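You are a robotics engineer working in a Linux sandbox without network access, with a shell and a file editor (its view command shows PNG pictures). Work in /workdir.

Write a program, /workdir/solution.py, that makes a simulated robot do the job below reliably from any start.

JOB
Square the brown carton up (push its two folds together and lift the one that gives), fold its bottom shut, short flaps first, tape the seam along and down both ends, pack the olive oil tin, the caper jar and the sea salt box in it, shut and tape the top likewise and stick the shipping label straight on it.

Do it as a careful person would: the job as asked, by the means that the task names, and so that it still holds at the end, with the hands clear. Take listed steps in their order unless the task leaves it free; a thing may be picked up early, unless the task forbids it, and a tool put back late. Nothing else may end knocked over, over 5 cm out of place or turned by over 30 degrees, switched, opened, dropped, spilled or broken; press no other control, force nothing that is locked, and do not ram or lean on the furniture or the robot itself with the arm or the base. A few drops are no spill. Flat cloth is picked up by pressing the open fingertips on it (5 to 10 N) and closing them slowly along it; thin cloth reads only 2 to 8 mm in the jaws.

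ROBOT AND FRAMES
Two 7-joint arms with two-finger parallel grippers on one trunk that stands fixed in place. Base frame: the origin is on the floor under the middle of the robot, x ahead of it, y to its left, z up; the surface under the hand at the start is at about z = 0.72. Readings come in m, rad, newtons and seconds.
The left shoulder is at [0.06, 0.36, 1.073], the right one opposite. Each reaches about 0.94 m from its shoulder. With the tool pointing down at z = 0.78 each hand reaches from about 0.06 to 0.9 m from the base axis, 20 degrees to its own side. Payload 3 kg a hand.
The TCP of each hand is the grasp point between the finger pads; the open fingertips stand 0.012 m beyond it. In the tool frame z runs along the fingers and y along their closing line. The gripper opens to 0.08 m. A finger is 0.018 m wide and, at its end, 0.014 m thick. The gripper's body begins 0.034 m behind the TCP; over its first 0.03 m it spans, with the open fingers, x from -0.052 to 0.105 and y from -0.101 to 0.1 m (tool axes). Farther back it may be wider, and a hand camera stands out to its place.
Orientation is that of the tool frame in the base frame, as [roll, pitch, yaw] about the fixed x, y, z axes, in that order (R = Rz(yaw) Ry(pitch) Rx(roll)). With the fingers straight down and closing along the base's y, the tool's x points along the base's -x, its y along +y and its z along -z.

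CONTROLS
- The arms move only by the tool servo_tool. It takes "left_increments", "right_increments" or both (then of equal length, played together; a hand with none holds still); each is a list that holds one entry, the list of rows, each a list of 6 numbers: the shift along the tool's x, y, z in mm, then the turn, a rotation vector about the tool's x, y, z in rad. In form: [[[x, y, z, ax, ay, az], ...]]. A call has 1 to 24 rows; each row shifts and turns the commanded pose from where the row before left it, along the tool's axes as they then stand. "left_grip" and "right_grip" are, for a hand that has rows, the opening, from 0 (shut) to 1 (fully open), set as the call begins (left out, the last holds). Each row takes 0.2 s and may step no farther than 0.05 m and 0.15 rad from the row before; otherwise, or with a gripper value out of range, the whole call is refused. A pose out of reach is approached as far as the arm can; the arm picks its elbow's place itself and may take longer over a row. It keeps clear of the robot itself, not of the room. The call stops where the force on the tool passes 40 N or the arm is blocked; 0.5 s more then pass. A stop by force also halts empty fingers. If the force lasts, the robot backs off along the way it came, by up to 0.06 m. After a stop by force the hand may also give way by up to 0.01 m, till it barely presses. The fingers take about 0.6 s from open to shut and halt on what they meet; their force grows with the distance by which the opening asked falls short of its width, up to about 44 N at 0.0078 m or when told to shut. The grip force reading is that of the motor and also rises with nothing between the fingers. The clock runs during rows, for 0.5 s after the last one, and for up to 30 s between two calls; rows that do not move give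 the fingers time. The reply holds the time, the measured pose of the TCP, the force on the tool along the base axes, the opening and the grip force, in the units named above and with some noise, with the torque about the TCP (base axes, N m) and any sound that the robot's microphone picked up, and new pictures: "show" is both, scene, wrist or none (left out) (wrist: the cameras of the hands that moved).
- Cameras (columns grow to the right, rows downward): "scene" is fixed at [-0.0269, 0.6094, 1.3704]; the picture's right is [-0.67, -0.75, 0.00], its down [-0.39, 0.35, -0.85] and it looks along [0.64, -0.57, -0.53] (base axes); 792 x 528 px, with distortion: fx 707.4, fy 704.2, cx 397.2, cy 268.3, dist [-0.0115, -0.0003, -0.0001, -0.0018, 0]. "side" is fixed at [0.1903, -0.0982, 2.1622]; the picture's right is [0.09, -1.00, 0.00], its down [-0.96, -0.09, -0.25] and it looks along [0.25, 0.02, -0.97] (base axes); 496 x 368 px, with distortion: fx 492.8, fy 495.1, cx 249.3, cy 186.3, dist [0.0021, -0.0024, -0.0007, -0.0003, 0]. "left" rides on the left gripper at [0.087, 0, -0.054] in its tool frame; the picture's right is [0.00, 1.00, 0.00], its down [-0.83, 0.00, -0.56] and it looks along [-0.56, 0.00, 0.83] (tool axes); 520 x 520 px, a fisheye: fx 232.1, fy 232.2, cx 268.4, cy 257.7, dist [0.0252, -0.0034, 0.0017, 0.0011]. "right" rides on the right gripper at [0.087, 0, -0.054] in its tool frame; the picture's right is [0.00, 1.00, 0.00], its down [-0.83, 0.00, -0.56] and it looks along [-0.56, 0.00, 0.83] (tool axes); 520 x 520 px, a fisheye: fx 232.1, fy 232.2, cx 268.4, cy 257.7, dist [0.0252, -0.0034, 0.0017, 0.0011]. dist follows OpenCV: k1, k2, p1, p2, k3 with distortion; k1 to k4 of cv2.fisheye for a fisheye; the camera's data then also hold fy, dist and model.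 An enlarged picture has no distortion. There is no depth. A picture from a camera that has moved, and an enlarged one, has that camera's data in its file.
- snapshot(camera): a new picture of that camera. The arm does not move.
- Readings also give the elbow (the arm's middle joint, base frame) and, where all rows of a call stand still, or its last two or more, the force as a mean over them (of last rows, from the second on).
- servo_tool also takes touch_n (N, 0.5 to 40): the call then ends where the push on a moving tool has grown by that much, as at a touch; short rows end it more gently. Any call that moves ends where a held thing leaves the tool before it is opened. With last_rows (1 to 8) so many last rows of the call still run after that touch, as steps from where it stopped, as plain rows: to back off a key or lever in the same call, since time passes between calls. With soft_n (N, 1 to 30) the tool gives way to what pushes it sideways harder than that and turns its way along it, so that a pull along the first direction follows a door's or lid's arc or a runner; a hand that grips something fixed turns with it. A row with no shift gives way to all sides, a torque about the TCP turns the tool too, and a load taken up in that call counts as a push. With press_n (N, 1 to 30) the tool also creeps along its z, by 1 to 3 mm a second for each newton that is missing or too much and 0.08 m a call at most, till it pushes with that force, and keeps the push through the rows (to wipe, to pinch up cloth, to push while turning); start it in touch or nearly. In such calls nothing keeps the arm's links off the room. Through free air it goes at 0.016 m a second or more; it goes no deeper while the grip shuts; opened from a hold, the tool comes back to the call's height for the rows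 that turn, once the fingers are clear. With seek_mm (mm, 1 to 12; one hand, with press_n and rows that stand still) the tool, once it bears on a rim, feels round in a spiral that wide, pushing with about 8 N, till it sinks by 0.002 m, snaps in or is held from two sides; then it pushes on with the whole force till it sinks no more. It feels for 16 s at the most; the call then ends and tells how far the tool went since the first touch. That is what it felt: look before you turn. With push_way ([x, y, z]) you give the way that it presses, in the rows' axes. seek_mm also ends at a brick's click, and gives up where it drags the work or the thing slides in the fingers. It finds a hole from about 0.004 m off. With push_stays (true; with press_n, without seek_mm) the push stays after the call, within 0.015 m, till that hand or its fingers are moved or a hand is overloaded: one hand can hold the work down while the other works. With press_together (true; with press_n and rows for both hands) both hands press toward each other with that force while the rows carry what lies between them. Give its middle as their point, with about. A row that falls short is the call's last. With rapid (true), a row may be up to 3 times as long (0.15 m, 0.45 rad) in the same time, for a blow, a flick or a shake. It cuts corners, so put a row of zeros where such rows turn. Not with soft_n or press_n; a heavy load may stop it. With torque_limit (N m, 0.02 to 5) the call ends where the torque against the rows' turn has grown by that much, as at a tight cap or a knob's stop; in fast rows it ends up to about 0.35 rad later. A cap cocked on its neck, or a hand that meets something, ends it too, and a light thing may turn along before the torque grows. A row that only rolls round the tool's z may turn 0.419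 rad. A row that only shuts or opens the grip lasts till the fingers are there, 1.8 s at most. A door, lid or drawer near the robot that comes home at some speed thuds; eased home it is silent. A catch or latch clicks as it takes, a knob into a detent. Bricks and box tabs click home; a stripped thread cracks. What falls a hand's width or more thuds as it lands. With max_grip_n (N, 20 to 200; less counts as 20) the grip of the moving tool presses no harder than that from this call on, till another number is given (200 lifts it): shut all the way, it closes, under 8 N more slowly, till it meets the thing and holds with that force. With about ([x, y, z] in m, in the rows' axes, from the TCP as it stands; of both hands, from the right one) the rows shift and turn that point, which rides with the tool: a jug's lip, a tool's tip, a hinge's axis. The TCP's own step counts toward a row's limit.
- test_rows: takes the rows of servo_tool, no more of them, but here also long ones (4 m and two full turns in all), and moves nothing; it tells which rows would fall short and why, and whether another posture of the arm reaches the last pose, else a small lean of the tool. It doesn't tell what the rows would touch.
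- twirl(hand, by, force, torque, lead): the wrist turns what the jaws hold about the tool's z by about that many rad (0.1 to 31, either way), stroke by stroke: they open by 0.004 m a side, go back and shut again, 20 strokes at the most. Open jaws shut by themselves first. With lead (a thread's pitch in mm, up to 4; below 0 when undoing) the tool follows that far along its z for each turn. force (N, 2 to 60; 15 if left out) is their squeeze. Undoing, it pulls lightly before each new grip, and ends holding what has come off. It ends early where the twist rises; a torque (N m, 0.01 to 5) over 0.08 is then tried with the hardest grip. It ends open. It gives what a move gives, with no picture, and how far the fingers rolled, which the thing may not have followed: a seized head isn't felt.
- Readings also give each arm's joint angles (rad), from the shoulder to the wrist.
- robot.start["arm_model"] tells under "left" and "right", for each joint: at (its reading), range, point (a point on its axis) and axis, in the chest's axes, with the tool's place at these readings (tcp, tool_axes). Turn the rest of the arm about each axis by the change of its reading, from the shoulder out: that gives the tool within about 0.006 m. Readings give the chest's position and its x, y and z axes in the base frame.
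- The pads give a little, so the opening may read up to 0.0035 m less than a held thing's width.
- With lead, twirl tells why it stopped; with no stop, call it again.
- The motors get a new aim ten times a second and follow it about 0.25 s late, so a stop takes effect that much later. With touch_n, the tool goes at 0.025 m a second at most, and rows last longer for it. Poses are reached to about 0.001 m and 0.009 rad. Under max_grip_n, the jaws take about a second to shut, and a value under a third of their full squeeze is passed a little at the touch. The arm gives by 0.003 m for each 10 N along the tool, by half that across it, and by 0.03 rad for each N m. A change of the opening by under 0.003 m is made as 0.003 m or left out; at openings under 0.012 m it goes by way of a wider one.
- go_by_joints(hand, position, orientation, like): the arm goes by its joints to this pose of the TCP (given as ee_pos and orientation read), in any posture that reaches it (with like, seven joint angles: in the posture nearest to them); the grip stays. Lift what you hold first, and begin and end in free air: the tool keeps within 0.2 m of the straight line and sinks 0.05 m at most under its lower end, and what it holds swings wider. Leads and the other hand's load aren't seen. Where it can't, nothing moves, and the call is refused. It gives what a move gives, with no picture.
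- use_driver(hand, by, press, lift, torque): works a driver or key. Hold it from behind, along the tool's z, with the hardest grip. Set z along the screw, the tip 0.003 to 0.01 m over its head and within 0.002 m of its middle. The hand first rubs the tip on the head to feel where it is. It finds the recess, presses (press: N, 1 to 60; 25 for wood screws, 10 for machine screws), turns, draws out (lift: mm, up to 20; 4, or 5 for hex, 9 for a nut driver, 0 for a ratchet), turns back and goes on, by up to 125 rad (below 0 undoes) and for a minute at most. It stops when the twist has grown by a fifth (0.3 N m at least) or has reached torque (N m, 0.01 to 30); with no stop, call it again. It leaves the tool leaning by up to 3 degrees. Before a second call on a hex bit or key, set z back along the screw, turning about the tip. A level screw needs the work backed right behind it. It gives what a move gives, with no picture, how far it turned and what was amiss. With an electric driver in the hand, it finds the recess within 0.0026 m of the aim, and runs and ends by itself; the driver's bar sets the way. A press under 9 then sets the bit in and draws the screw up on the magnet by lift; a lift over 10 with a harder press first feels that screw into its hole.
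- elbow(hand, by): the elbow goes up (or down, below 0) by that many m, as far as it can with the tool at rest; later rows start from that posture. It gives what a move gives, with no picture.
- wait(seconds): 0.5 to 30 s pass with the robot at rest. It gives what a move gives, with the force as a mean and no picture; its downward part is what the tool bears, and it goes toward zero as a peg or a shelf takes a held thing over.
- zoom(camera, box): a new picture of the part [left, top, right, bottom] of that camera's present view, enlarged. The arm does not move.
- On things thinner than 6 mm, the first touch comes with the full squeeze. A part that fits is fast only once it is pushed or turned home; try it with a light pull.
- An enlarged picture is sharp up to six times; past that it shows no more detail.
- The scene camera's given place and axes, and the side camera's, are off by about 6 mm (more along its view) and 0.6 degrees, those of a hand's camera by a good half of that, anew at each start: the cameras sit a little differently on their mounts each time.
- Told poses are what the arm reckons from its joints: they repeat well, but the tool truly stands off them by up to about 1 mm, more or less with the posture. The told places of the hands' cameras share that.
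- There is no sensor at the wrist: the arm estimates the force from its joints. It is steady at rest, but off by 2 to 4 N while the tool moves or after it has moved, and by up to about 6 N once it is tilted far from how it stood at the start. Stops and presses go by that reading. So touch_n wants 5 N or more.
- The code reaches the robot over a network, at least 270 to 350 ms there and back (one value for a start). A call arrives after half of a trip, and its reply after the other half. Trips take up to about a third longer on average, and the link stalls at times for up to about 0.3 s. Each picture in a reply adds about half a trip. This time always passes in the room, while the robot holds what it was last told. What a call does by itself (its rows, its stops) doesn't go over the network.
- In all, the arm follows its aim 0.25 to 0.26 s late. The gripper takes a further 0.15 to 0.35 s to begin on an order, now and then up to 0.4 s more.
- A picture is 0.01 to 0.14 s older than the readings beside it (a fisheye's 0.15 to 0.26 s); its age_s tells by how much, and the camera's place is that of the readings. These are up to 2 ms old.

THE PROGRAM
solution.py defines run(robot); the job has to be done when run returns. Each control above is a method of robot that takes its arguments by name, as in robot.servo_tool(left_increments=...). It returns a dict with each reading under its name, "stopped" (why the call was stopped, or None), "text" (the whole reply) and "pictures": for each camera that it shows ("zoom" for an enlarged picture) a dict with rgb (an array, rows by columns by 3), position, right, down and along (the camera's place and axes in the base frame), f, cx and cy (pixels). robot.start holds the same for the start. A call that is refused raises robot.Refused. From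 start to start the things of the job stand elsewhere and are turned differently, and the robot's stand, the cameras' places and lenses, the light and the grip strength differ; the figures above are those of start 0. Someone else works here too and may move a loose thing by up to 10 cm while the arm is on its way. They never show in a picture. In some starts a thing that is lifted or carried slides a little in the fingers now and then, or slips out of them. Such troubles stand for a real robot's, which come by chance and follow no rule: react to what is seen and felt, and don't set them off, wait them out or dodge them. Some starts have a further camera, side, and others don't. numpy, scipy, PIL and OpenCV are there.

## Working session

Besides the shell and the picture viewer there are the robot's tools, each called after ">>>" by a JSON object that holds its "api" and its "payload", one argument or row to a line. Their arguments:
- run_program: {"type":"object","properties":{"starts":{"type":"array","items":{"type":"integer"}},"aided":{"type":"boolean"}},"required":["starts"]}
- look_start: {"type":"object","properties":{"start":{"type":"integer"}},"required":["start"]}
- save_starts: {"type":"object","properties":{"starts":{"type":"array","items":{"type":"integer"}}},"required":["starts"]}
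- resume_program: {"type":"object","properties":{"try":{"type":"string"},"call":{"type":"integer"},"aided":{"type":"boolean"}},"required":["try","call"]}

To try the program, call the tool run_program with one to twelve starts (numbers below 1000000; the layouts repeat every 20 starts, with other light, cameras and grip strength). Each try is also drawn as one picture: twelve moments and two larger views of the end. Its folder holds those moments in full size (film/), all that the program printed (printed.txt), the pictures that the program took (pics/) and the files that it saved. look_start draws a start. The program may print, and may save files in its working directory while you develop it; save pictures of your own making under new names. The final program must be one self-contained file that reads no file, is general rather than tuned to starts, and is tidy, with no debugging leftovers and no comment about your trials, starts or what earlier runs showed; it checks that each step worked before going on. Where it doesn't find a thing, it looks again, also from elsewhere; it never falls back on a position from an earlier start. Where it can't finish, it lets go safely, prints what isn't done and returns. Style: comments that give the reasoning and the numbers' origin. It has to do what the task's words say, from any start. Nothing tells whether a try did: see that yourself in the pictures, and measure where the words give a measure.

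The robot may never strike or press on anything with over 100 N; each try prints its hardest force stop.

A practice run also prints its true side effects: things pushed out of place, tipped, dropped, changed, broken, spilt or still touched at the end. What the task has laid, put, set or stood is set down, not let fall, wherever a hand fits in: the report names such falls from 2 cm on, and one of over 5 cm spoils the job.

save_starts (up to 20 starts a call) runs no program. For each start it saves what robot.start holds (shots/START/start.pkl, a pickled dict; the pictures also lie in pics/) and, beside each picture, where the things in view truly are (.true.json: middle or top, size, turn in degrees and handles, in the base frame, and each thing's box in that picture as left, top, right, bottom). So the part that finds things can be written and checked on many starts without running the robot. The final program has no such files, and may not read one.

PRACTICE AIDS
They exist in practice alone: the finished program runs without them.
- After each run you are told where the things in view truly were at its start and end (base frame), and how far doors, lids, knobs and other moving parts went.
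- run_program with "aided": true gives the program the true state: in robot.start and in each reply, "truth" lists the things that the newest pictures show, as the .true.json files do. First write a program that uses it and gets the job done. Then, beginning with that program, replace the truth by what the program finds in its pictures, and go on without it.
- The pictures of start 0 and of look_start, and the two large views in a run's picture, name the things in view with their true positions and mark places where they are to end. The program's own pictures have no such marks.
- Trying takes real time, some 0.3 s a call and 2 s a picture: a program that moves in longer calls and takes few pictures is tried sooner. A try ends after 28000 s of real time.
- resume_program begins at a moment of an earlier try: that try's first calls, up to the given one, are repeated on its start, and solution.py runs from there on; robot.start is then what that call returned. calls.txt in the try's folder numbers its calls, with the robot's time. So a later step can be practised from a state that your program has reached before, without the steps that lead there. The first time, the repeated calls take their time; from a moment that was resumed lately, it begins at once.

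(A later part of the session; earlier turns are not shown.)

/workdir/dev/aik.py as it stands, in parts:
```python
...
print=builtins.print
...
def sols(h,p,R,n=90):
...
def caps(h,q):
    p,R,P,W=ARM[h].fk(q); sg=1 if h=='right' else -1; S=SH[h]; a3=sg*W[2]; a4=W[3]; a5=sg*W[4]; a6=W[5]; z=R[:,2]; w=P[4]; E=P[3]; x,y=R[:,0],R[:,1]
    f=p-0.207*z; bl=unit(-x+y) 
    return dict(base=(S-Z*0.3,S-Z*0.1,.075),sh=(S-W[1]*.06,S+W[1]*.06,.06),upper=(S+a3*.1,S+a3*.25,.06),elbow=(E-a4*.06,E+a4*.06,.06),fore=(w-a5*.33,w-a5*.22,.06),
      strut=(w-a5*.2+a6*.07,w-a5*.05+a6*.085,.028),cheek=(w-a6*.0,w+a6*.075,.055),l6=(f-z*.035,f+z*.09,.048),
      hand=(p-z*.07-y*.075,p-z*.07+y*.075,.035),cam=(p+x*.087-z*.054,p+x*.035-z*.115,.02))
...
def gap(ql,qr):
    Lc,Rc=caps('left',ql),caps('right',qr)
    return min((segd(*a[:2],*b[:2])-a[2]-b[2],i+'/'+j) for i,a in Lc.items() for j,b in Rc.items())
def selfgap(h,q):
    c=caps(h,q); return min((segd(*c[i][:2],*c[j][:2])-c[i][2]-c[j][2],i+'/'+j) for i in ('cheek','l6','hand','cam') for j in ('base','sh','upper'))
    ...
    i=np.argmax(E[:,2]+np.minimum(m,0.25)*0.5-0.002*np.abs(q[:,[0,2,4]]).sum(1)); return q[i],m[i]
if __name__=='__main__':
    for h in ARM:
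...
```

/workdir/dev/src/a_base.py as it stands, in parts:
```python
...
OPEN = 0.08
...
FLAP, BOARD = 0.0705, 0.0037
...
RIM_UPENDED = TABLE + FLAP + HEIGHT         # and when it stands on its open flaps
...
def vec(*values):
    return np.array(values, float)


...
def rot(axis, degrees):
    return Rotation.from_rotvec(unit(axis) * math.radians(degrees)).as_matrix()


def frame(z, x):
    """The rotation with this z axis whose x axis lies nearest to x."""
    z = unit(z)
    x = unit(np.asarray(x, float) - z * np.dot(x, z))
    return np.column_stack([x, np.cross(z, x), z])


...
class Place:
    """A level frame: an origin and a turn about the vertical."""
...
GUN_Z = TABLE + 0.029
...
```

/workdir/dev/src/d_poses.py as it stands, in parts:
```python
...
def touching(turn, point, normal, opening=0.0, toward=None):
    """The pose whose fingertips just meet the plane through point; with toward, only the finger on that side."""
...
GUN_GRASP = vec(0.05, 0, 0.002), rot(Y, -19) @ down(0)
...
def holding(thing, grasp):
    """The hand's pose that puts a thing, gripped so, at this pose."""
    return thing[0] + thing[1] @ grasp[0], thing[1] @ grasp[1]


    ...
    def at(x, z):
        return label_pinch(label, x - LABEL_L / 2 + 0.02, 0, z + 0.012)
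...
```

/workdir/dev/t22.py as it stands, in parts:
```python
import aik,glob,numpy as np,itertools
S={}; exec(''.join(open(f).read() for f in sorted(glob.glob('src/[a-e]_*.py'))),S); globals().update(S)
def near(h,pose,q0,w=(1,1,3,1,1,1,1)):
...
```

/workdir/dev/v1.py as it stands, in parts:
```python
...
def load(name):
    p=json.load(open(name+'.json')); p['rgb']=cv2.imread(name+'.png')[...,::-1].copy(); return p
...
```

```bash
cd /workdir/dev; cat > t24.py <<'E'
import aik,glob,re,numpy as np,sys
for d in sorted(glob.glob('../runs/07[046]_*')+glob.glob('../runs/069_*'))if len(sys.argv)<2 else sorted(glob.glob(f'../runs/{sys.argv[1]}_*')):
    try: log=open(d+'/log.txt').read(); Q=open(d+'/q.txt').read().splitlines()
    except: continue
    lean={int(m.group(1)):m.group(2) for m in re.finditer(r'#(\d+) servo the (right \w+ ?\w*) leant',log)}
    rows=[]
    for l in Q:
        n=int(l.split()[0]); qs=[np.array(eval(x)) for x in re.findall(r'q(\([^)]*\))',l)]; ps=[np.array(eval(x)) for x in re.findall(r'[LR](\([^)]*\))',l)]
        o=[float(x) for x in re.findall(r' o([\d.]+)',l)]
        if 20<o[1]<30 and o[0]>70 and ps[0][2]<930 and qs[1][3]<1.5:
            g=aik.gap(*qs); rows.append((g[0],n,g[1],qs,ps))
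    groups=[]
    for r in rows:
        if groups and r[1]-groups[-1][-1][1]<5: groups[-1].append(r)
        else: groups.append([r])
    for g in groups:
        b=min(g,key=lambda r:r[0]); hit=[n for n in lean if g[0][1]-1<=n<=g[-1][1]+1]
        print(d[8:],b[1],'%.0f'%(b[0]*1000),b[2],b[4][0],b[3][0],b[3][1],'HIT' if hit else '',hit or '')
E
python3 t24.py
```

```text
070_start1 151 38 l6/elbow [ 430 -229  909] [ 1.2  0.5 -0.2  1.9 -1.1  0.5 -1.3] [0.1 0.9 0.2 1.  0.9 2.  1.5]  
070_start1 375 56 cheek/elbow [ 403 -158  839] [ 1.6  0.6 -0.6  2.1 -1.1  0.4 -1. ] [0.2 1.  0.2 1.2 0.8 1.8 1.3]  
070_start13 132 39 l6/elbow [ 432 -228  909] [ 1.2  0.5 -0.2  1.9 -1.1  0.5 -1.3] [0.1 0.9 0.1 1.  1.  2.  1.5]  
070_start13 194 -15 cheek/elbow [ 427 -232  909] [ 1.1  0.5  0.   1.8 -1.2  0.6 -1.2] [0.1 0.9 0.1 1.  1.  2.  1.5]  
070_start13 418 40 strut/elbow [ 392 -163  840] [ 1.6  0.6 -0.5  2.1 -1.   0.5 -1. ] [0.3 1.  0.1 1.1 0.9 1.9 1.3]  
070_start13 484 13 strut/elbow [ 391 -177  840] [ 0.8  0.6  0.4  2.  -1.4  0.8 -0.9] [0.3 1.  0.1 1.1 0.9 1.9 1.3]  
070_start3 153 41 l6/elbow [ 431 -228  908] [ 1.2  0.5 -0.2  1.9 -1.1  0.6 -1.3] [0.1 0.9 0.1 1.  1.  2.  1.5]  
070_start3 216 16 cheek/elbow [ 431 -238  908] [ 1.1  0.6  0.   1.8 -1.2  0.6 -1.3] [-0.   1.   0.3  1.1  0.8  1.9  1.5]  
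070_start3 278 16 cheek/elbow [ 432 -239  908] [ 1.1  0.6  0.   1.8 -1.2  0.6 -1.3] [-0.   1.   0.3  1.1  0.8  1.9  1.5]  
070_start3 340 16 cheek/elbow [ 432 -238  908] [ 1.1  0.6  0.   1.8 -1.2  0.6 -1.3] [-0.   1.   0.3  1.1  0.8  1.9  1.5]  
070_start4 196 14 cheek/elbow [ 412 -164  909] [ 1.   0.4  0.1  2.1 -1.3  0.6 -1.1] [0.2 1.  0.1 1.  0.9 1.9 1.4]  
070_start4 287 -13 cheek/elbow [ 414 -172  909] [ 0.9  0.4  0.2  2.  -1.3  0.7 -1.1] [0.2 1.  0.1 1.  1.  1.9 1.4]  
070_start5 146 15 cheek/elbow [ 431 -229  908] [ 1.1  0.5 -0.   1.9 -1.2  0.6 -1.3] [0.1 0.9 0.2 1.  0.9 2.  1.5]  
070_start5 368 65 cheek/elbow [ 412 -214  839] [ 1.4  0.7 -0.4  1.9 -1.1  0.5 -1.1] [0.1 1.  0.2 1.1 0.8 1.9 1.3]  
070_start6 159 -21 cheek/elbow [ 428 -168  908] [ 1.   0.4  0.1  2.  -1.3  0.6 -1.1] [0.2 1.  0.2 0.9 0.9 2.  1.6]  
070_start6 391 13 cheek/elbow [ 413 -148  839] [ 1.6  0.6 -0.6  2.1 -1.1  0.3 -1. ] [0.3 1.1 0.2 0.9 0.9 1.9 1.4]  
070_start7 120 55 cheek/elbow [ 428 -229  909] [ 1.2  0.5 -0.1  1.9 -1.1  0.5 -1.3] [0.  0.8 0.2 1.3 0.8 1.8 1.3]  
074_start0 146 23 cheek/elbow [ 420 -160  908] [ 0.9  0.4  0.1  2.1 -1.3  0.6 -1.1] [0.3 1.  0.1 0.9 1.  2.  1.6]  
074_start11 133 -4 cheek/elbow [ 430 -229  908] [ 1.1  0.5 -0.   1.9 -1.2  0.6 -1.3] [0.1 1.  0.2 1.  0.9 1.9 1.5]  
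074_start12 153 27 cheek/elbow [ 433 -206  908] [ 1.   0.5  0.   1.9 -1.3  0.6 -1.2] [0.1 1.  0.2 0.9 0.9 2.  1.5]  
074_start14 131 41 l6/elbow [ 432 -230  908] [ 1.2  0.5 -0.2  1.9 -1.1  0.5 -1.3] [-0.   1.   0.4  0.8  0.8  2.   1.6]  
074_start15 117 16 cheek/elbow [ 464 -225  909] [ 1.1  0.6 -0.1  1.8 -1.2  0.5 -1.3] [0.  1.2 0.3 0.4 0.9 2.1 1.7]  
074_start15 168 48 cheek/elbow [ 448 -226  908] [ 1.1  0.5 -0.1  1.9 -1.3  0.4 -1.4] [0.  1.  0.1 1.  1.  1.9 1.5]  
074_start2 131 -16 l6/elbow [ 456 -188  908] [ 0.9  0.5  0.   1.9 -1.3  0.5 -1.2] [0.2 1.2 0.1 0.5 1.1 2.1 1.7]  
074_start2 136 -3 l6/elbow [ 456 -188  908] [ 0.9  0.5  0.   1.9 -1.3  0.5 -1.2] [0.2 1.1 0.1 0.6 1.1 2.1 1.7]  
074_start2 182 60 cheek/elbow [ 435 -192  909] [ 0.9  0.5  0.1  2.  -1.4  0.5 -1.2] [ 0.2  0.9 -0.1  1.   1.1  1.9  1.5]  
074_start2 448 66 cheek/elbow [ 455 -193  839] [ 1.3  0.7 -0.4  1.9 -1.3  0.3 -1.1] [0.  1.2 0.3 0.7 0.9 1.9 1.6]  
074_start3 151 39 l6/elbow [ 428 -228  908] [ 1.2  0.5 -0.2  1.9 -1.1  0.5 -1.3] [0.1 0.9 0.1 1.  1.  2.  1.5]  
074_start4 132 13 cheek/elbow [ 412 -164  909] [ 1.   0.4  0.1  2.1 -1.3  0.6 -1.1] [0.3 0.9 0.1 1.1 1.  1.9 1.4]  
074_start7 137 56 l6/elbow [ 432 -230  908] [ 1.2  0.5 -0.2  1.9 -1.1  0.5 -1.3] [0.  0.9 0.3 1.  0.9 1.9 1.5]  
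074_start8 151 -15 cheek/elbow [ 433 -204  909] [ 1.   0.5  0.   1.9 -1.3  0.6 -1.2] [ 0.4  1.  -0.3  0.8  1.3  2.1  1.5] HIT [152]
074_start9 151 -5 cheek/elbow [ 430 -229  908] [ 1.1  0.5 -0.   1.9 -1.2  0.6 -1.3] [0.1 1.  0.3 0.9 0.9 2.  1.6]  
076_start10 160 82 cheek/elbow [ 390 -144  908] [ 0.9  0.3  0.1  2.2 -1.4  0.6 -1.1] [-0.   1.1  0.8  1.   0.4  1.7  1.6]  
076_start10 384 72 cheek/elbow [ 349 -125  844] [ 1.6  0.4 -0.5  2.2 -1.1  0.5 -1. ] [-0.   1.1  0.8  1.2  0.4  1.6  1.5]  
076_start11 132 -4 cheek/elbow [ 429 -229  917] [ 1.1  0.5 -0.   1.9 -1.2  0.5 -1.5] [0.1 1.  0.2 1.  0.8 2.  1.4]  
076_start11 150 238 hand/sh [ 430 -168  908] [ 1.   0.4 -0.2  2.2 -0.8 -0.1  0.8] [-0.3  0.4 -0.1  1.4  0.7  2.4  0.6]  
076_start12 141 30 cheek/elbow [ 428 -203  915] [ 1.   0.5  0.1  2.  -1.3  0.5 -1.4] [0.1 1.  0.2 0.9 0.9 2.  1.5]  
076_start14 132 18 cheek/elbow [ 429 -229  917] [ 1.2  0.5 -0.1  1.9 -1.1  0.5 -1.5] [-0.   1.   0.4  1.   0.7  1.9  1.5]  
076_start15 118 -46 l6/elbow [ 462 -225  919] [ 1.   0.5 -0.   1.8 -1.2  0.4 -1.5] [0.1 1.2 0.2 0.6 0.9 2.  1.6] HIT [118]
076_start15 123 -3 l6/elbow [ 462 -225  919] [ 1.   0.5 -0.   1.8 -1.2  0.4 -1.5] [0.  1.1 0.2 0.7 1.  2.1 1.7]  
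076_start15 170 64 l6/elbow [ 447 -218  909] [ 1.   0.5 -0.1  1.9 -1.3  0.1 -1.5] [ 0.1  0.9 -0.   1.1  1.1  1.9  1.4]  
076_start15 433 21 l6/elbow [ 456 -213  846] [ 1.4  0.7 -0.5  1.9 -1.   0.2 -1.5] [0.1 1.3 0.2 0.5 0.9 2.  1.5]  
076_start16 138 -0 cheek/elbow [ 429 -230  916] [ 1.2  0.5 -0.1  1.9 -1.1  0.5 -1.5] [0.1 1.  0.1 1.  0.9 2.  1.4]  
076_start17 138 47 l6/elbow [ 432 -231  908] [ 1.   0.5 -0.   1.9 -1.2  0.4 -1.4] [0.  1.  0.3 1.  0.8 1.9 1.4]  
076_start17 154 241 hand/sh [ 437 -168  908] [ 1.   0.4 -0.2  2.2 -0.7 -0.1  0.7] [-0.4  0.4  0.   1.4  0.7  2.3  0.7]  
076_start17 365 26 cheek/elbow [ 402 -207  845] [ 1.4  0.6 -0.4  1.9 -1.1  0.4 -1.3] [0.1 1.  0.3 1.1 0.7 1.8 1.4]  
076_start18 155 71 cheek/elbow [ 429 -230  909] [ 1.1  0.5 -0.1  1.9 -1.2  0.4 -1.4] [-0.1  1.   0.4  1.   0.7  1.9  1.5]  
076_start18 433 46 cheek/elbow [ 371 -149  844] [ 1.1  0.5  0.1  2.1 -1.3  0.7 -1. ] [0.1 1.1 0.5 1.1 0.6 1.8 1.4]  
076_start19 138 -10 l6/elbow [ 459 -262  918] [ 1.1  0.6 -0.1  1.7 -1.1  0.4 -1.6] [0.  1.1 0.1 0.7 0.9 2.  1.5]  
076_start19 156 275 hand/sh [ 474 -200  911] [ 0.8  0.5  0.1  2.1  0.1 -0.1 -0.1] [-0.3  0.5 -0.2  1.4  0.7  2.4  0.7]  
076_start2 147 25 cheek/elbow [ 446 -194  917] [ 0.9  0.5  0.1  2.  -1.3  0.5 -1.4] [ 0.2  1.1 -0.   0.7  1.1  2.   1.5]  
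076_start4 214 75 cheek/elbow [ 378 -152  909] [ 0.6  0.3  0.4  2.2 -1.6  0.4 -1.2] [0.2 0.8 0.1 1.3 1.  1.8 1.4]  
076_start4 266 74 cheek/elbow [ 382 -156  909] [ 0.7  0.3  0.3  2.2 -1.6  0.4 -1.2] [0.2 0.8 0.1 1.3 1.  1.8 1.4]  
076_start8 152 23 cheek/elbow [ 430 -206  910] [ 1.   0.5  0.   2.  -1.3  0.5 -1.3] [ 0.6  0.9 -0.7  1.1  1.4  2.2  1.2] HIT [152]
076_start8 157 23 cheek/elbow [ 430 -207  912] [ 1.   0.5  0.   2.  -1.3  0.5 -1.3] [ 0.6  0.9 -0.7  1.1  1.4  2.3  1.3] HIT [157]
076_start8 204 -41 cheek/elbow [ 405 -208  909] [ 0.9  0.5  0.2  2.  -1.4  0.4 -1.3] [ 0.6  1.  -0.7  1.2  1.5  2.2  1.3] HIT [204]
076_start8 460 -58 cheek/elbow [ 360 -133  845] [ 0.9  0.4  0.2  2.2 -1.4  0.7 -1. ] [ 0.7  1.1 -0.5  1.1  1.4  2.1  1.2]  
```

```bash
cd /workdir/dev; cat kin.py | head -70; ls ../runs/076_start10 | head -30 | tr '\n' ' '; sed -n 150,156p ../runs/076_start10/calls.txt | cut -c1-300; ./Q 76 10 153 176 R | cut -c1-110; ./Q 76 4 116 126 R | cut -c1-110;  ./Q 76 4 124 125 L | cut -c1-110
```

```text
import numpy as np, pickle, sys
from scipy.spatial.transform import Rotation as Rot
sys.path.insert(0,'/workdir/dev')
import builtins
from lib0 import A,unit,rot,frame,X,Y,Z,DOWN,down,fm
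S=pickle.load(open('/workdir/shots/6/start.pkl','rb'))
CH=np.array([0,0,1.073])
def rodr(a,t):
    K=np.array([[0,-a[2],a[1]],[a[2],0,-a[0]],[-a[1],a[0],0]]); return np.eye(3)+np.sin(t)*K+(1-np.cos(t))*K@K
class Arm:
    def __init__(s,h):
        m=S['arm_model'][h]; s.h=h; s.at=np.array(m['at']); s.lim=np.array(m['range']); s.pt=np.array(m['point'])+CH
        s.ax=np.array([unit(a) for a in m['axis']]); s.tcp=np.array(m['tcp'])+CH; s.R=Rot.from_matrix(np.array(m['tool_axes']).T).as_matrix()
    def fk(s,q):
        R=np.eye(3); t=np.zeros(3); P=[];W=[]
        for i in range(7):
            P.append(R@s.pt[i]+t); W.append(R@s.ax[i])
            Ri=rodr(s.ax[i],q[i]-s.at[i]); t=t+R@(s.pt[i]-Ri@s.pt[i]); R=R@Ri
        return R@s.tcp+t,R@s.R,np.array(P),np.array(W)
    def ik(s,p,R,q,it=60,null=0.05):
        q=q.copy(); mid=s.lim.mean(1); half=(s.lim[:,1]-s.lim[:,0])/2
        for k in range(it):
            p0,R0,P,W=s.fk(q); e=np.r_[p-p0,0.3*Rot.from_matrix(R@R0.T).as_rotvec()]
            J=np.r_[np.cross(W,p0-P).T,0.3*W.T]
            Ji=J.T@np.linalg.inv(J@J.T+1e-4*np.eye(6))
            g=-null*((q-mid)/half)**5*8 if k<it-8 else np.zeros(7)
            d=Ji@e+(np.eye(7)-Ji@J)@g
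            d*=min(1,0.3/ (np.abs(d).max()+1e-9)); q=np.clip(q+d,s.lim[:,0],s.lim[:,1])
            if np.abs(d).max()<1e-4: break
        p0,R0,P,W=s.fk(q)
        return q,np.linalg.norm(p-p0)+0.3*np.linalg.norm(Rot.from_matrix(R@R0.T).as_rotvec())
    def margin(s,q): return np.minimum(q-s.lim[:,0],s.lim[:,1]-q)
    def follow(s,poses,q=None,step=0.04,turn=0.15,it=12):
        """track straight segments, as servo rows do; returns [(q,err,minmargin)] at each pose"""
        q=s.at.copy() if q is None else q; out=[]
        p0,R0=s.fk(q)[:2]
        for p,R in poses:
            rv=Rot.from_matrix(R0.T@R).as_rotvec(); n=int(max(np.linalg.norm(p-p0)/step,np.linalg.norm(rv)/turn))+1; worst=0; mm=9
            for j in range(1,n+1):
                q,e=s.ik(p0+(p-p0)*j/n,R0@Rot.from_rotvec(rv*j/n).as_matrix(),q,it); worst=max(worst,e); mm=min(mm,s.margin(q).min())
            out.append((q,worst,mm)); p0,R0=p,R
        return out
ARM={h:Arm(h) for h in ('left','right')}
def show(h,poses,q=None,names=None):
    a=ARM[h]
    for i,(q,e,m) in enumerate(a.follow(poses,q)):
        P=a.fk(q)[2]
        builtins.print(names[i] if names else i,h[0],'err%.3f'%e,'mm%.2f'%m,'j%d'%(a.margin(q).argmin()+1),fm(q,2),'elb',fm(P[3],2),'wr',fm(P[4],2))
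    return q
calls.txt film film.png fits.txt log.txt pics printed.txt q.txt solution.py state0.pkl state1.pkl state10.pkl state11.pkl state12.pkl state13.pkl state14.pkl state2.pkl state3.pkl state4.pkl state5.pkl state6.pkl state7.pkl state8.pkl state9.pkl v003l.json v003l.png v004r.json v004r.png v007l.json v007l.png 150 369.7 s servo_tool
151 370.1 s snapshot
152 373.6 s servo_tool
153 374.9 s servo_tool
154 377.2 s servo_tool
155 379.9 s servo_tool
156 383.9 s servo_tool
153 375 servo (411,-392,751) F(-0,-0,-0) o40.0 q(-0.0,0.4,0.0,2.5,2.6,0.1,-2.8)
154 377 servo (410,-392,751) F(-1,1,2) o22.1 q(-0.0,0.4,0.0,2.5,2.6,0.1,-2.8)
155 380 servo (411,-391,791) F(0,-0,-5) o22.1 q(-0.2,0.3,0.2,2.6,2.5,0.0,-2.7)
156 384 servo (411,-391,1050) F(0,-0,-5) o22.1 q(-0.7,-0.9,0.6,2.9,0.8,0.9,-1.0)
158 390 servo (564,1,1136) F(0,-0,-4) o22.1 q(-0.3,0.8,1.0,1.4,0.5,1.7,1.5)
159 393 servo (577,46,1071) F(1,0,-4) o22.1 q(-0.2,1.0,0.9,1.2,0.5,1.7,1.6)
160 395 servo (589,60,999) F(1,0,-5) o22.1 q(-0.0,1.1,0.8,1.0,0.4,1.7,1.6)
161 397 servo (577,46,1001) F(6,6,-4) o22.3 q(-0.1,1.0,0.8,1.2,0.4,1.7,1.6)
162 404 servo (542,6,1076) F(1,2,-4) o22.1 q(-0.4,0.8,1.0,1.5,0.5,1.6,1.4)
163 408 servo (499,-43,1078) F(1,2,10) o22.1 q(-0.6,0.6,1.1,1.8,0.6,1.6,1.2)
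164 410 servo (499,-43,1078) F(0,2,10) o22.1 q(-0.6,0.6,1.1,1.8,0.6,1.6,1.2)
165 416 servo (499,-43,1078) F(0,2,11) o22.1 q(-0.6,0.6,1.1,1.8,0.6,1.6,1.2)
166 418 servo (499,-43,1078) F(-0,2,11) o22.1 q(-0.6,0.6,1.1,1.8,0.6,1.6,1.2)
167 421 servo (499,-43,1077) F(1,1,11) o22.1 q(-0.6,0.6,1.1,1.8,0.6,1.6,1.2)
168 427 servo (375,-185,1081) F(3,2,15) o22.3 q(-1.8,0.4,1.9,2.4,0.7,1.6,0.5)
169 430 servo (330,-235,1072) F(2,1,7) o22.3 q(-2.1,0.6,2.0,2.6,0.5,1.6,0.4)
170 436 servo (282,-290,1037) F(-0,-0,-5) o22.1 q(-2.2,0.8,1.9,2.8,0.3,1.6,0.1)
171 441 servo (249,-329,973) F(-0,1,-4) o22.1 q(-2.2,0.9,1.5,2.8,0.1,1.6,-0.4)
172 446 servo (255,-324,928) F(-7,-5,-3) o22.1 q(-2.0,0.8,1.3,2.8,0.1,1.5,-0.4)
173 450 servo (288,-284,984) F(-2,-2,-4) o22.3 q(-2.1,0.7,1.7,2.8,0.3,1.5,-0.0)
174 452 servo (296,-275,993) F(-3,-4,-3) o22.3 q(-2.0,0.7,1.7,2.7,0.3,1.5,0.1)
175 454 servo (280,-294,992) F(0,1,-3) o22.3 q(-2.1,0.7,1.7,2.8,0.3,1.5,0.1)
176 458 servo (534,-306,1149) F(0,1,-5) o22.1 q(-1.1,0.7,1.2,1.6,0.4,2.0,1.0)
117 280 go_by (530,-379,960) F(0,1,-0) o80.0 q(-0.1,-0.1,0.1,2.5,-0.0,0.7,0.0)
119 283 servo (559,-383,951) F(-0,-0,-2) o40.0 q(-0.1,-0.0,0.0,2.6,0.2,0.3,-0.3)
120 285 servo (560,-384,861) F(0,-1,-0) o40.0 q(-0.1,0.2,0.1,2.6,0.4,0.0,-0.5)
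122 287 servo (559,-383,806) F(-1,-1,-1) o40.0 q(-0.2,0.4,0.2,2.5,0.4,-0.1,-0.5)
124 291 servo (561,-384,759) F(0,-0,0) o40.0 q(-0.3,0.6,0.3,2.5,0.4,-0.2,-0.5)
125 292 servo (564,-385,756) F(0,-0,-1) o40.0 q(-0.3,0.6,0.3,2.5,0.4,-0.3,-0.5)
124 291 servo (410,-166,909) F(4,-2,14) o79.6 q(0.9,0.4,0.1,2.1,-1.4,0.5,-1.2)
125 292 servo (410,-166,911) F(3,-2,6) o79.8 q(0.9,0.4,0.1,2.1,-1.4,0.5,-1.2)
```

```bash
cd /workdir/dev; ./Q 74 4 116 131 R | cut -c1-110;  ./Q 74 4 124 125 L | cut -c1-110; ./Q 76 10 398 416 R | cut -c1-110; grep -E "^  #(125|408|416) " ../runs/076_start4/log.txt ../runs/076_start10/log.txt | cut -c1-400; python3 - <<'E'
import cv2,numpy as np
a=[cv2.imread(f'/workdir/runs/076_start{k}/y1_{c}.png') for k in (4,10) for c in ('scene','right','left')]
a=[cv2.resize(i,(int(i.shape[1]*440/i.shape[0]),440)) for i in a]
cv2.imwrite('/tmp/a.jpg',np.vstack([np.hstack(a[:3]),np.hstack(a[3:])]))
E
```

```text
117 282 go_by (530,-379,960) F(0,0,-0) o80.0 q(-0.1,-0.1,0.0,2.5,0.0,0.7,-0.0)
119 284 servo (560,-383,952) F(-0,-1,-1) o40.0 q(-0.0,-0.0,0.0,2.6,0.2,0.3,-0.3)
120 286 servo (561,-384,861) F(0,0,-1) o40.0 q(-0.1,0.2,0.1,2.6,0.5,0.0,-0.6)
122 289 servo (560,-384,807) F(1,-1,-1) o40.0 q(-0.2,0.4,0.3,2.5,0.5,-0.1,-0.6)
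124 292 servo (561,-386,760) F(2,-0,-1) o40.0 q(-0.3,0.6,0.3,2.5,0.5,-0.2,-0.6)
125 294 servo (561,-385,752) F(1,-1,-1) o40.0 q(-0.3,0.6,0.3,2.5,0.5,-0.3,-0.6)
126 296 servo (560,-385,752) F(1,-0,-2) o22.0 q(-0.3,0.6,0.3,2.5,0.5,-0.3,-0.6)
127 298 servo (561,-385,792) F(0,-0,-7) o22.0 q(-0.2,0.4,0.3,2.5,0.5,-0.2,-0.6)
128 301 servo (561,-385,1052) F(0,-1,-6) o22.0 q(0.0,-0.2,-0.1,2.5,0.1,0.6,-0.2)
130 307 servo (598,-22,1145) F(1,0,-5) o22.0 q(0.2,0.6,0.1,1.3,1.0,2.0,1.3)
131 309 servo (623,29,1061) F(1,0,-6) o22.0 q(0.2,0.9,0.1,1.0,1.0,1.9,1.5)
124 292 servo (412,-164,909) F(5,-2,15) o79.6 q(1.0,0.4,0.1,2.1,-1.3,0.6,-1.1)
125 294 servo (412,-164,909) F(5,-2,15) o79.6 q(1.0,0.4,0.1,2.1,-1.3,0.6,-1.1)
398 1020 servo (263,-266,929) F(-4,-4,11) o28.1 q(-1.8,0.7,1.5,2.8,0.2,1.3,-0.1)
399 1022 servo (269,-258,936) F(-5,-4,12) o28.5 q(-1.8,0.6,1.5,2.8,0.3,1.3,-0.0)
400 1024 servo (274,-252,941) F(-8,-6,16) o28.8 q(-1.8,0.6,1.5,2.8,0.3,1.3,0.0)
401 1026 servo (260,-270,940) F(-1,3,10) o29.0 q(-1.9,0.6,1.6,2.8,0.3,1.4,-0.0)
402 1030 servo (503,-286,1082) F(0,1,-6) o22.1 q(-1.1,0.6,1.2,1.8,0.3,1.9,0.9)
403 1031 servo (503,-287,1082) F(0,2,-5) o22.1 q(-1.1,0.6,1.2,1.8,0.3,1.9,0.9)
405 1034 servo (503,-287,1082) F(1,2,-5) o22.1 q(-1.1,0.6,1.2,1.8,0.3,1.9,0.9)
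406 1038 go_by (503,-287,1082) F(1,1,-5) o22.1 q(-1.1,0.6,1.2,1.8,0.3,1.9,0.9)
407 1043 servo (411,-392,1110) F(0,1,-5) o22.1 q(-2.4,1.1,2.4,2.7,-0.7,1.1,0.2)
408 1046 servo (412,-390,863) F(-5,7,-7) o22.1 q(-2.1,0.2,1.7,3.0,-0.7,-0.0,0.0)
412 1051 servo (421,-389,1099) F(-1,-0,-6) o22.1 q(-2.4,1.1,2.4,2.7,-0.7,1.0,0.2)
413 1052 servo (410,-389,1110) F(-0,-1,-5) o22.1 q(-2.4,1.1,2.4,2.8,-0.8,1.1,0.3)
414 1056 servo (407,-387,867) F(0,2,-5) o22.1 q(-2.3,0.2,1.9,3.0,-0.9,-0.1,0.3)
415 1057 servo (408,-391,864) F(-1,1,-4) o22.1 q(-2.2,0.2,1.8,3.0,-0.9,-0.1,0.2)
416 1060 servo (408,-390,863) F(-1,2,-1) o46.9 q(-2.2,0.2,1.8,3.0,-0.8,-0.1,0.2)
../runs/076_start4/log.txt:  #125 servo the right forearm leant on something, up to 42 N | hardest press of base, trunk or arm so far: 42 N | stops so far: 1 | stopped in row 2 (right hand): the arm was blocked (forearm on something outside); the commanded pose is now the measured one
../runs/076_start10/log.txt:  #408 servo stops so far: 1, the hardest at 94 N | stopped in row 9 (right hand): the force on the tool passed its limit at 94 N (the readings are from after the stop); the commanded pose is now the measured one
../runs/076_start10/log.txt:  #416 servo heard: thud | stops so far: 3, the hardest at 94 N | stopped in row 4 (right hand): the arm was blocked (arm near the robot's body); the commanded pose is now the measured one
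```

View /tmp/a.jpg

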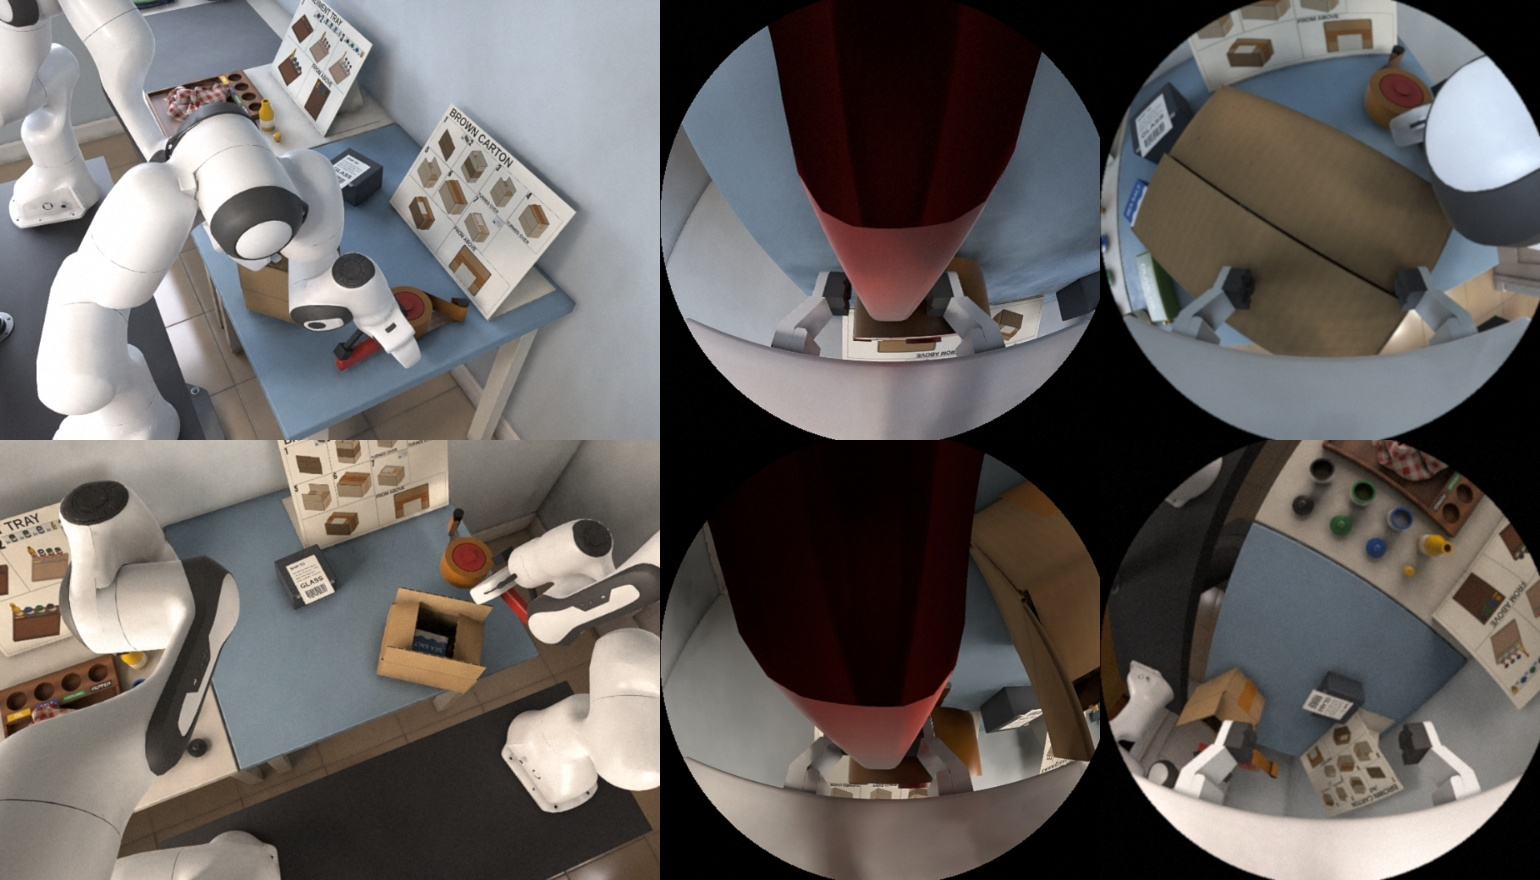

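```bash
cd /workdir/dev; ls ../runs/076_start4/pics | grep -i scene | head; ls ../runs/076_start4/film | head -30; python3 -c "
import json,glob
f=sorted(glob.glob('/workdir/runs/076_start4/pics/*scene*.json'));print(f[:3]);print(open(f[0]).read()[:900])"; ls /workdir/shots/4 /workdir/shots/4/pics 2>/dev/null; grep -n "see" ../runs/076_start4/log.txt | sed -n 5,9p | cut -c1-120; grep -E "refit v123|find_gun" ../runs/076_start4/log.txt | head -4
```

```text
000_scene.json
000_scene.png
155_scene.json
155_scene.png
201_scene.json
201_scene.png
247_scene.json
247_scene.png
263_scene.json
263_scene.png
00_0s.png
01_44s.png
02_91s.png
03_118s.png
04_155s.png
05_221s.png
06_274s.png
07_368s.png
08_449s.png
09_521s.png
10_648s.png
11_662s.png
['/workdir/runs/076_start4/pics/000_scene.json', '/workdir/runs/076_start4/pics/155_scene.json', '/workdir/runs/076_start4/pics/201_scene.json']
{"position": [0.1578, -0.9551, 1.757], "right": [0.894, -0.4481, 0.0], "down": [-0.3152, -0.6288, -0.7108], "along": [0.3185, 0.6355, -0.7033], "f": 707.4, "cx": 397.2, "cy": 268.3, "fy": 704.2, "dist": [-0.0115, -0.0003, -0.0001, -0.0018, 0], "model": "radial", "age_s": 0.059}
/workdir/shots/4:
pics
start.pkl

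/workdir/shots/4/pics:
000_left.json
000_left.png
000_left.true.json
000_right.json
000_right.png
000_right.true.json
000_scene.json
000_scene.png
000_scene.true.json
000_side.json
000_side.png
000_side.true.json
33:  #86 see (446,-146,77.2) d(-1,-1) (3,83,0,84,-1) a0.73 e(-0.0,0.4,0.0)max0.8 dyaw0.2 lbf=85 lw=87 rbf=84
37:  #98 see (449,-137,43.4) d(-2,1) (3,85,-0,75,-0) a0.84 e(0.1,-0.2,0.0)max0.8 dyaw0.4 lbf=85 lw=87 rbf=75
40:  #116 see (456,-140,44.3) d(7,-3) (1,90,90,90,90) a0.86 e(-0.6,1.2,0.0)max1.9 dyaw-0.7 kbf=90 fbf=90 ftf=3 lbf=90 lw
53:  #136 see (435,-138,36.4) d(-21,2) (3,22,50,22,50) a0.63 e(-0.4,0.6,0.0)max1.2 dyaw-0.6 kbf=53 fbf=53 lbf=89 lw=87 r
54:  #136 see (402,-156,-10.2) d(5,-1) (42,45,-8,5,0) a0.16 e(6.2,-11.1,0.0)max73.2 dyaw42.8 kbf=53 fbf=53 lbf=89 lw=87 
  find_gun gun (511,-391,6.7) e(0.6,-0.5,0.7)
  find_gun gun (511,-390,6.7) e(0.6,0.4,0.7)
  refit v123r (511,-390,5.9) e(1.2,-0.1,-0.1) a0.68 d1.1
  find_gun gun (511,-390,6.7) e(0.9,-0.0,0.7)
```

```bash
cd /workdir/dev; cat > t25.py <<'E'
import aik,glob,json,cv2,numpy as np
S={}; exec(''.join(open(f).read() for f in sorted(glob.glob('src/[a-e]_*.py'))),S); globals().update(S)
def near(h,pose,q0):
    q,E,m=aik.sols(h,*pose,1500); return q[(np.abs(q-q0)**2).sum(1).argmin()]
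def hold(box,z,sw,ln,x): return touching(box.axes @ rot(Z, -sw) @ rot(Y, -ln) @ frame(-Z, X), box.at(x, 0, BOARD + z), Z, OPEN)
def draw(img,c,h,q,col):
    A=np.array([c['right'],c['down'],c['along']]).T
    for n,(a,b,r) in aik.caps(h,q).items():
        m=np.zeros(img.shape[:2],np.uint8)
        for t in np.linspace(0,1,12):
            v=(a+(b-a)*t-c['position'])@A; cv2.circle(m,(int(2*(c['f']*v[0]/v[2]+c['cx'])),int(2*(c['fy']*v[1]/v[2]+c['cy']))),int(2*c['f']*r/v[2]),1,-1)
        cs=cv2.findContours(m,cv2.RETR_EXTERNAL,cv2.CHAIN_APPROX_NONE)[0]; cv2.drawContours(img,cs,-1,col,1,cv2.LINE_AA)
        v=((a+b)/2-c['position'])@A; cv2.putText(img,n,(int(2*(c['f']*v[0]/v[2]+c['cx']))-15,int(2*(c['fy']*v[1]/v[2]+c['cy']))),0,0.5,col,1,cv2.LINE_AA)
if __name__=='__main__':
    box=Place(.449,-.137,43.4,RIM_UPENDED); L=hold(box,-0.008,58,40,-0.043); L=(vec(.410,-.166,.911),L[1])
    ql=near('left',L,np.array([0.9,0.4,0.1,2.1,-1.4,0.5,-1.2]))
    gun=Place(.511,-.390,5.9,GUN_Z); R=holding((gun.origin,gun.axes),GUN_GRASP); R=(vec(.564,-.385,.756),R[1])
    qr=near('right',R,np.array([-0.3,0.6,0.3,2.5,0.4,-0.3,-0.5])); print(ql.round(2),qr.round(2),aik.gap(ql,qr),aik.selfgap('right',qr))
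    c=json.load(open('../runs/076_start4/pics/155_scene.json')); c['position']=np.array(c['position'])
    img=cv2.resize(cv2.imread('../runs/076_start4/y1_scene.png'),None,fx=2,fy=2)
    draw(img,c,'left',ql,(0,0,255)); draw(img,c,'right',qr,(0,160,0)); cv2.imwrite('/tmp/a.jpg',img[:,:1100])
E
python3 t25.py
```

```text
[ 0.9   0.37  0.12  2.1  -1.36  0.5  -1.21] [-0.26  0.57  0.26  2.48  0.38 -0.23 -0.55] (np.float64(0.032110505559946136), 'hand/cheek') (np.float64(0.23161632146447786), 'cheek/base')
```

View /tmp/a.jpg

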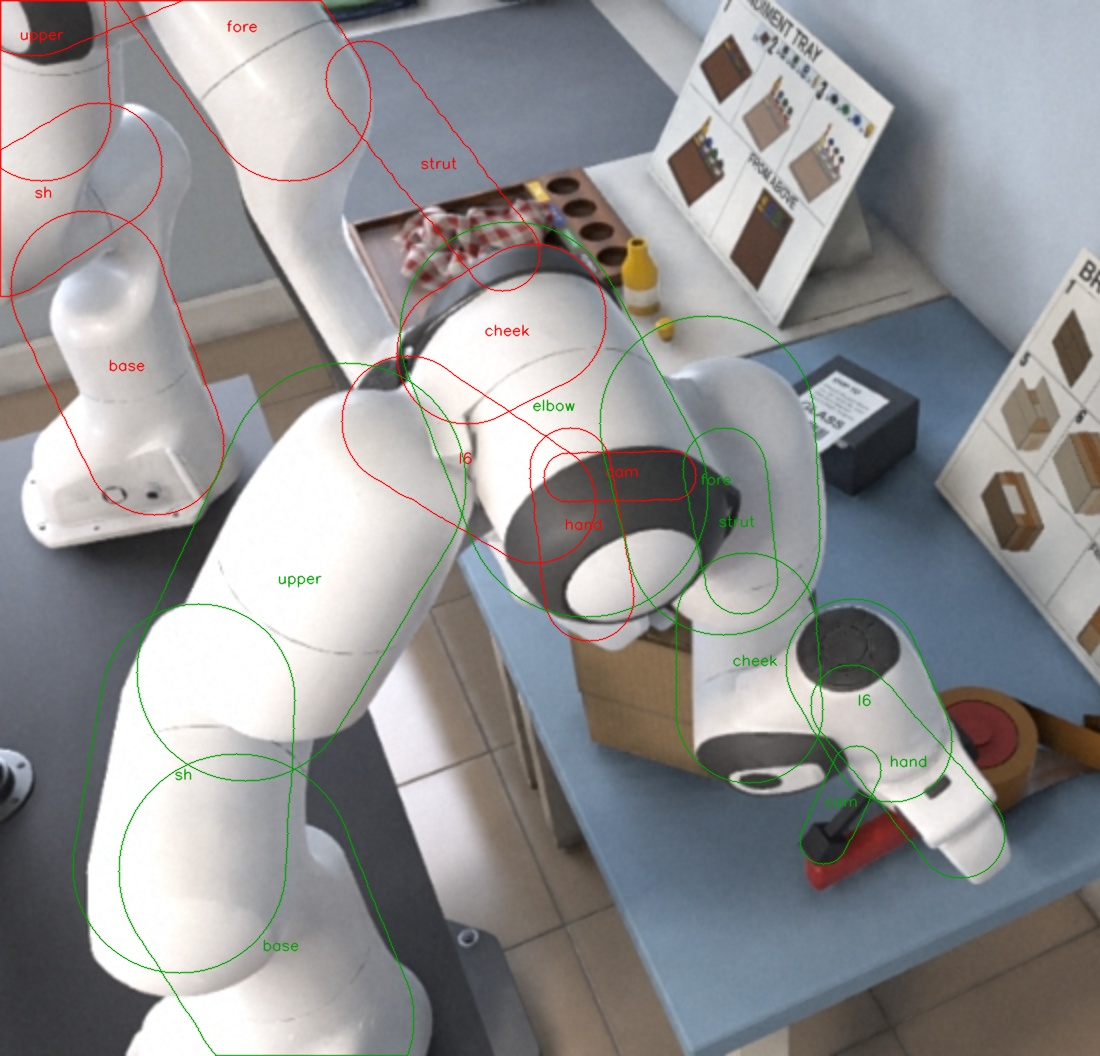

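```bash
cd /workdir/dev; python3 - <<'E'
s=open('aik.py').read()
s=s.replace("a6=W[5]; z=R[:,2]; w=P[4]","a6=W[5]*sg; z=R[:,2]; w=P[4]")
s=s.replace("strut=(w-a5*.2+a6*.07,w-a5*.05+a6*.085,.028),cheek=(w-a6*.0,w+a6*.075,.055)","strut=(w-a5*.2+a6*.06,w-a5*.03+a6*.09,.038),cheek=(w-a6*.0,w+a6*.08,.055)")
open('aik.py','w').write(s)
E
python3 t25.py; python3 t24.py | awk '{print}' | sort -k3 -n | head -24 | cut -c1-170
```

```text
[ 0.9   0.37  0.12  2.1  -1.36  0.5  -1.21] [-0.26  0.57  0.26  2.48  0.38 -0.23 -0.55] (np.float64(0.03157491364107331), 'hand/cheek') (np.float64(0.23161632146447786), 'cheek/base')
076_start15 118 -46 l6/elbow [ 462 -225  919] [ 1.   0.5 -0.   1.8 -1.2  0.4 -1.5] [0.1 1.2 0.2 0.6 0.9 2.  1.6] HIT [118]
074_start2 131 -16 l6/elbow [ 456 -188  908] [ 0.9  0.5  0.   1.9 -1.3  0.5 -1.2] [0.2 1.2 0.1 0.5 1.1 2.1 1.7]  
074_start8 151 -13 l6/elbow [ 433 -204  909] [ 1.   0.5  0.   1.9 -1.3  0.6 -1.2] [ 0.4  1.  -0.3  0.8  1.3  2.1  1.5] HIT [152]
076_start19 138 -10 l6/elbow [ 459 -262  918] [ 1.1  0.6 -0.1  1.7 -1.1  0.4 -1.6] [0.  1.1 0.1 0.7 0.9 2.  1.5]  
074_start2 136 -3 l6/elbow [ 456 -188  908] [ 0.9  0.5  0.   1.9 -1.3  0.5 -1.2] [0.2 1.1 0.1 0.6 1.1 2.1 1.7]  
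076_start15 123 -3 l6/elbow [ 462 -225  919] [ 1.   0.5 -0.   1.8 -1.2  0.4 -1.5] [0.  1.1 0.2 0.7 1.  2.1 1.7]  
076_start8 460 2 cheek/elbow [ 360 -133  845] [ 0.9  0.4  0.2  2.2 -1.4  0.7 -1. ] [ 0.7  1.1 -0.5  1.1  1.4  2.1  1.2]  
074_start15 117 18 l6/elbow [ 464 -225  909] [ 1.1  0.6 -0.1  1.8 -1.2  0.5 -1.3] [0.  1.2 0.3 0.4 0.9 2.1 1.7]  
076_start8 204 20 cheek/elbow [ 405 -208  909] [ 0.9  0.5  0.2  2.  -1.4  0.4 -1.3] [ 0.6  1.  -0.7  1.2  1.5  2.2  1.3] HIT [204]
076_start15 433 21 l6/elbow [ 456 -213  846] [ 1.4  0.7 -0.5  1.9 -1.   0.2 -1.5] [0.1 1.3 0.2 0.5 0.9 2.  1.5]  
070_start13 194 22 l6/elbow [ 427 -232  909] [ 1.1  0.5  0.   1.8 -1.2  0.6 -1.2] [0.1 0.9 0.1 1.  1.  2.  1.5]  
070_start4 287 27 l6/elbow [ 414 -172  909] [ 0.9  0.4  0.2  2.  -1.3  0.7 -1.1] [0.2 1.  0.1 1.  1.  1.9 1.4]  
070_start6 159 32 l6/elbow [ 428 -168  908] [ 1.   0.4  0.1  2.  -1.3  0.6 -1.1] [0.2 1.  0.2 0.9 0.9 2.  1.6]  
074_start0 146 33 l6/elbow [ 420 -160  908] [ 0.9  0.4  0.1  2.1 -1.3  0.6 -1.1] [0.3 1.  0.1 0.9 1.  2.  1.6]  
074_start12 153 34 l6/elbow [ 433 -206  908] [ 1.   0.5  0.   1.9 -1.3  0.6 -1.2] [0.1 1.  0.2 0.9 0.9 2.  1.5]  
076_start2 147 34 l6/elbow [ 446 -194  917] [ 0.9  0.5  0.1  2.  -1.3  0.5 -1.4] [ 0.2  1.1 -0.   0.7  1.1  2.   1.5]  
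076_start8 152 36 l6/elbow [ 430 -206  910] [ 1.   0.5  0.   2.  -1.3  0.5 -1.3] [ 0.6  0.9 -0.7  1.1  1.4  2.2  1.2] HIT [152]
076_start8 157 36 l6/elbow [ 430 -207  912] [ 1.   0.5  0.   2.  -1.3  0.5 -1.3] [ 0.6  0.9 -0.7  1.1  1.4  2.3  1.3] HIT [157]
070_start1 151 38 l6/elbow [ 430 -229  909] [ 1.2  0.5 -0.2  1.9 -1.1  0.5 -1.3] [0.1 0.9 0.2 1.  0.9 2.  1.5]  
070_start13 132 39 l6/elbow [ 432 -228  909] [ 1.2  0.5 -0.2  1.9 -1.1  0.5 -1.3] [0.1 0.9 0.1 1.  1.  2.  1.5]  
074_start3 151 39 l6/elbow [ 428 -228  908] [ 1.2  0.5 -0.2  1.9 -1.1  0.5 -1.3] [0.1 0.9 0.1 1.  1.  2.  1.5]  
070_start3 153 41 l6/elbow [ 431 -228  908] [ 1.2  0.5 -0.2  1.9 -1.1  0.6 -1.3] [0.1 0.9 0.1 1.  1.  2.  1.5]  
074_start14 131 41 l6/elbow [ 432 -230  908] [ 1.2  0.5 -0.2  1.9 -1.1  0.5 -1.3] [-0.   1.   0.4  0.8  0.8  2.   1.6]  
074_start9 151 44 l6/elbow [ 430 -229  908] [ 1.1  0.5 -0.   1.9 -1.2  0.6 -1.3] [0.1 1.  0.3 0.9 0.9 2.  1.6]  
```

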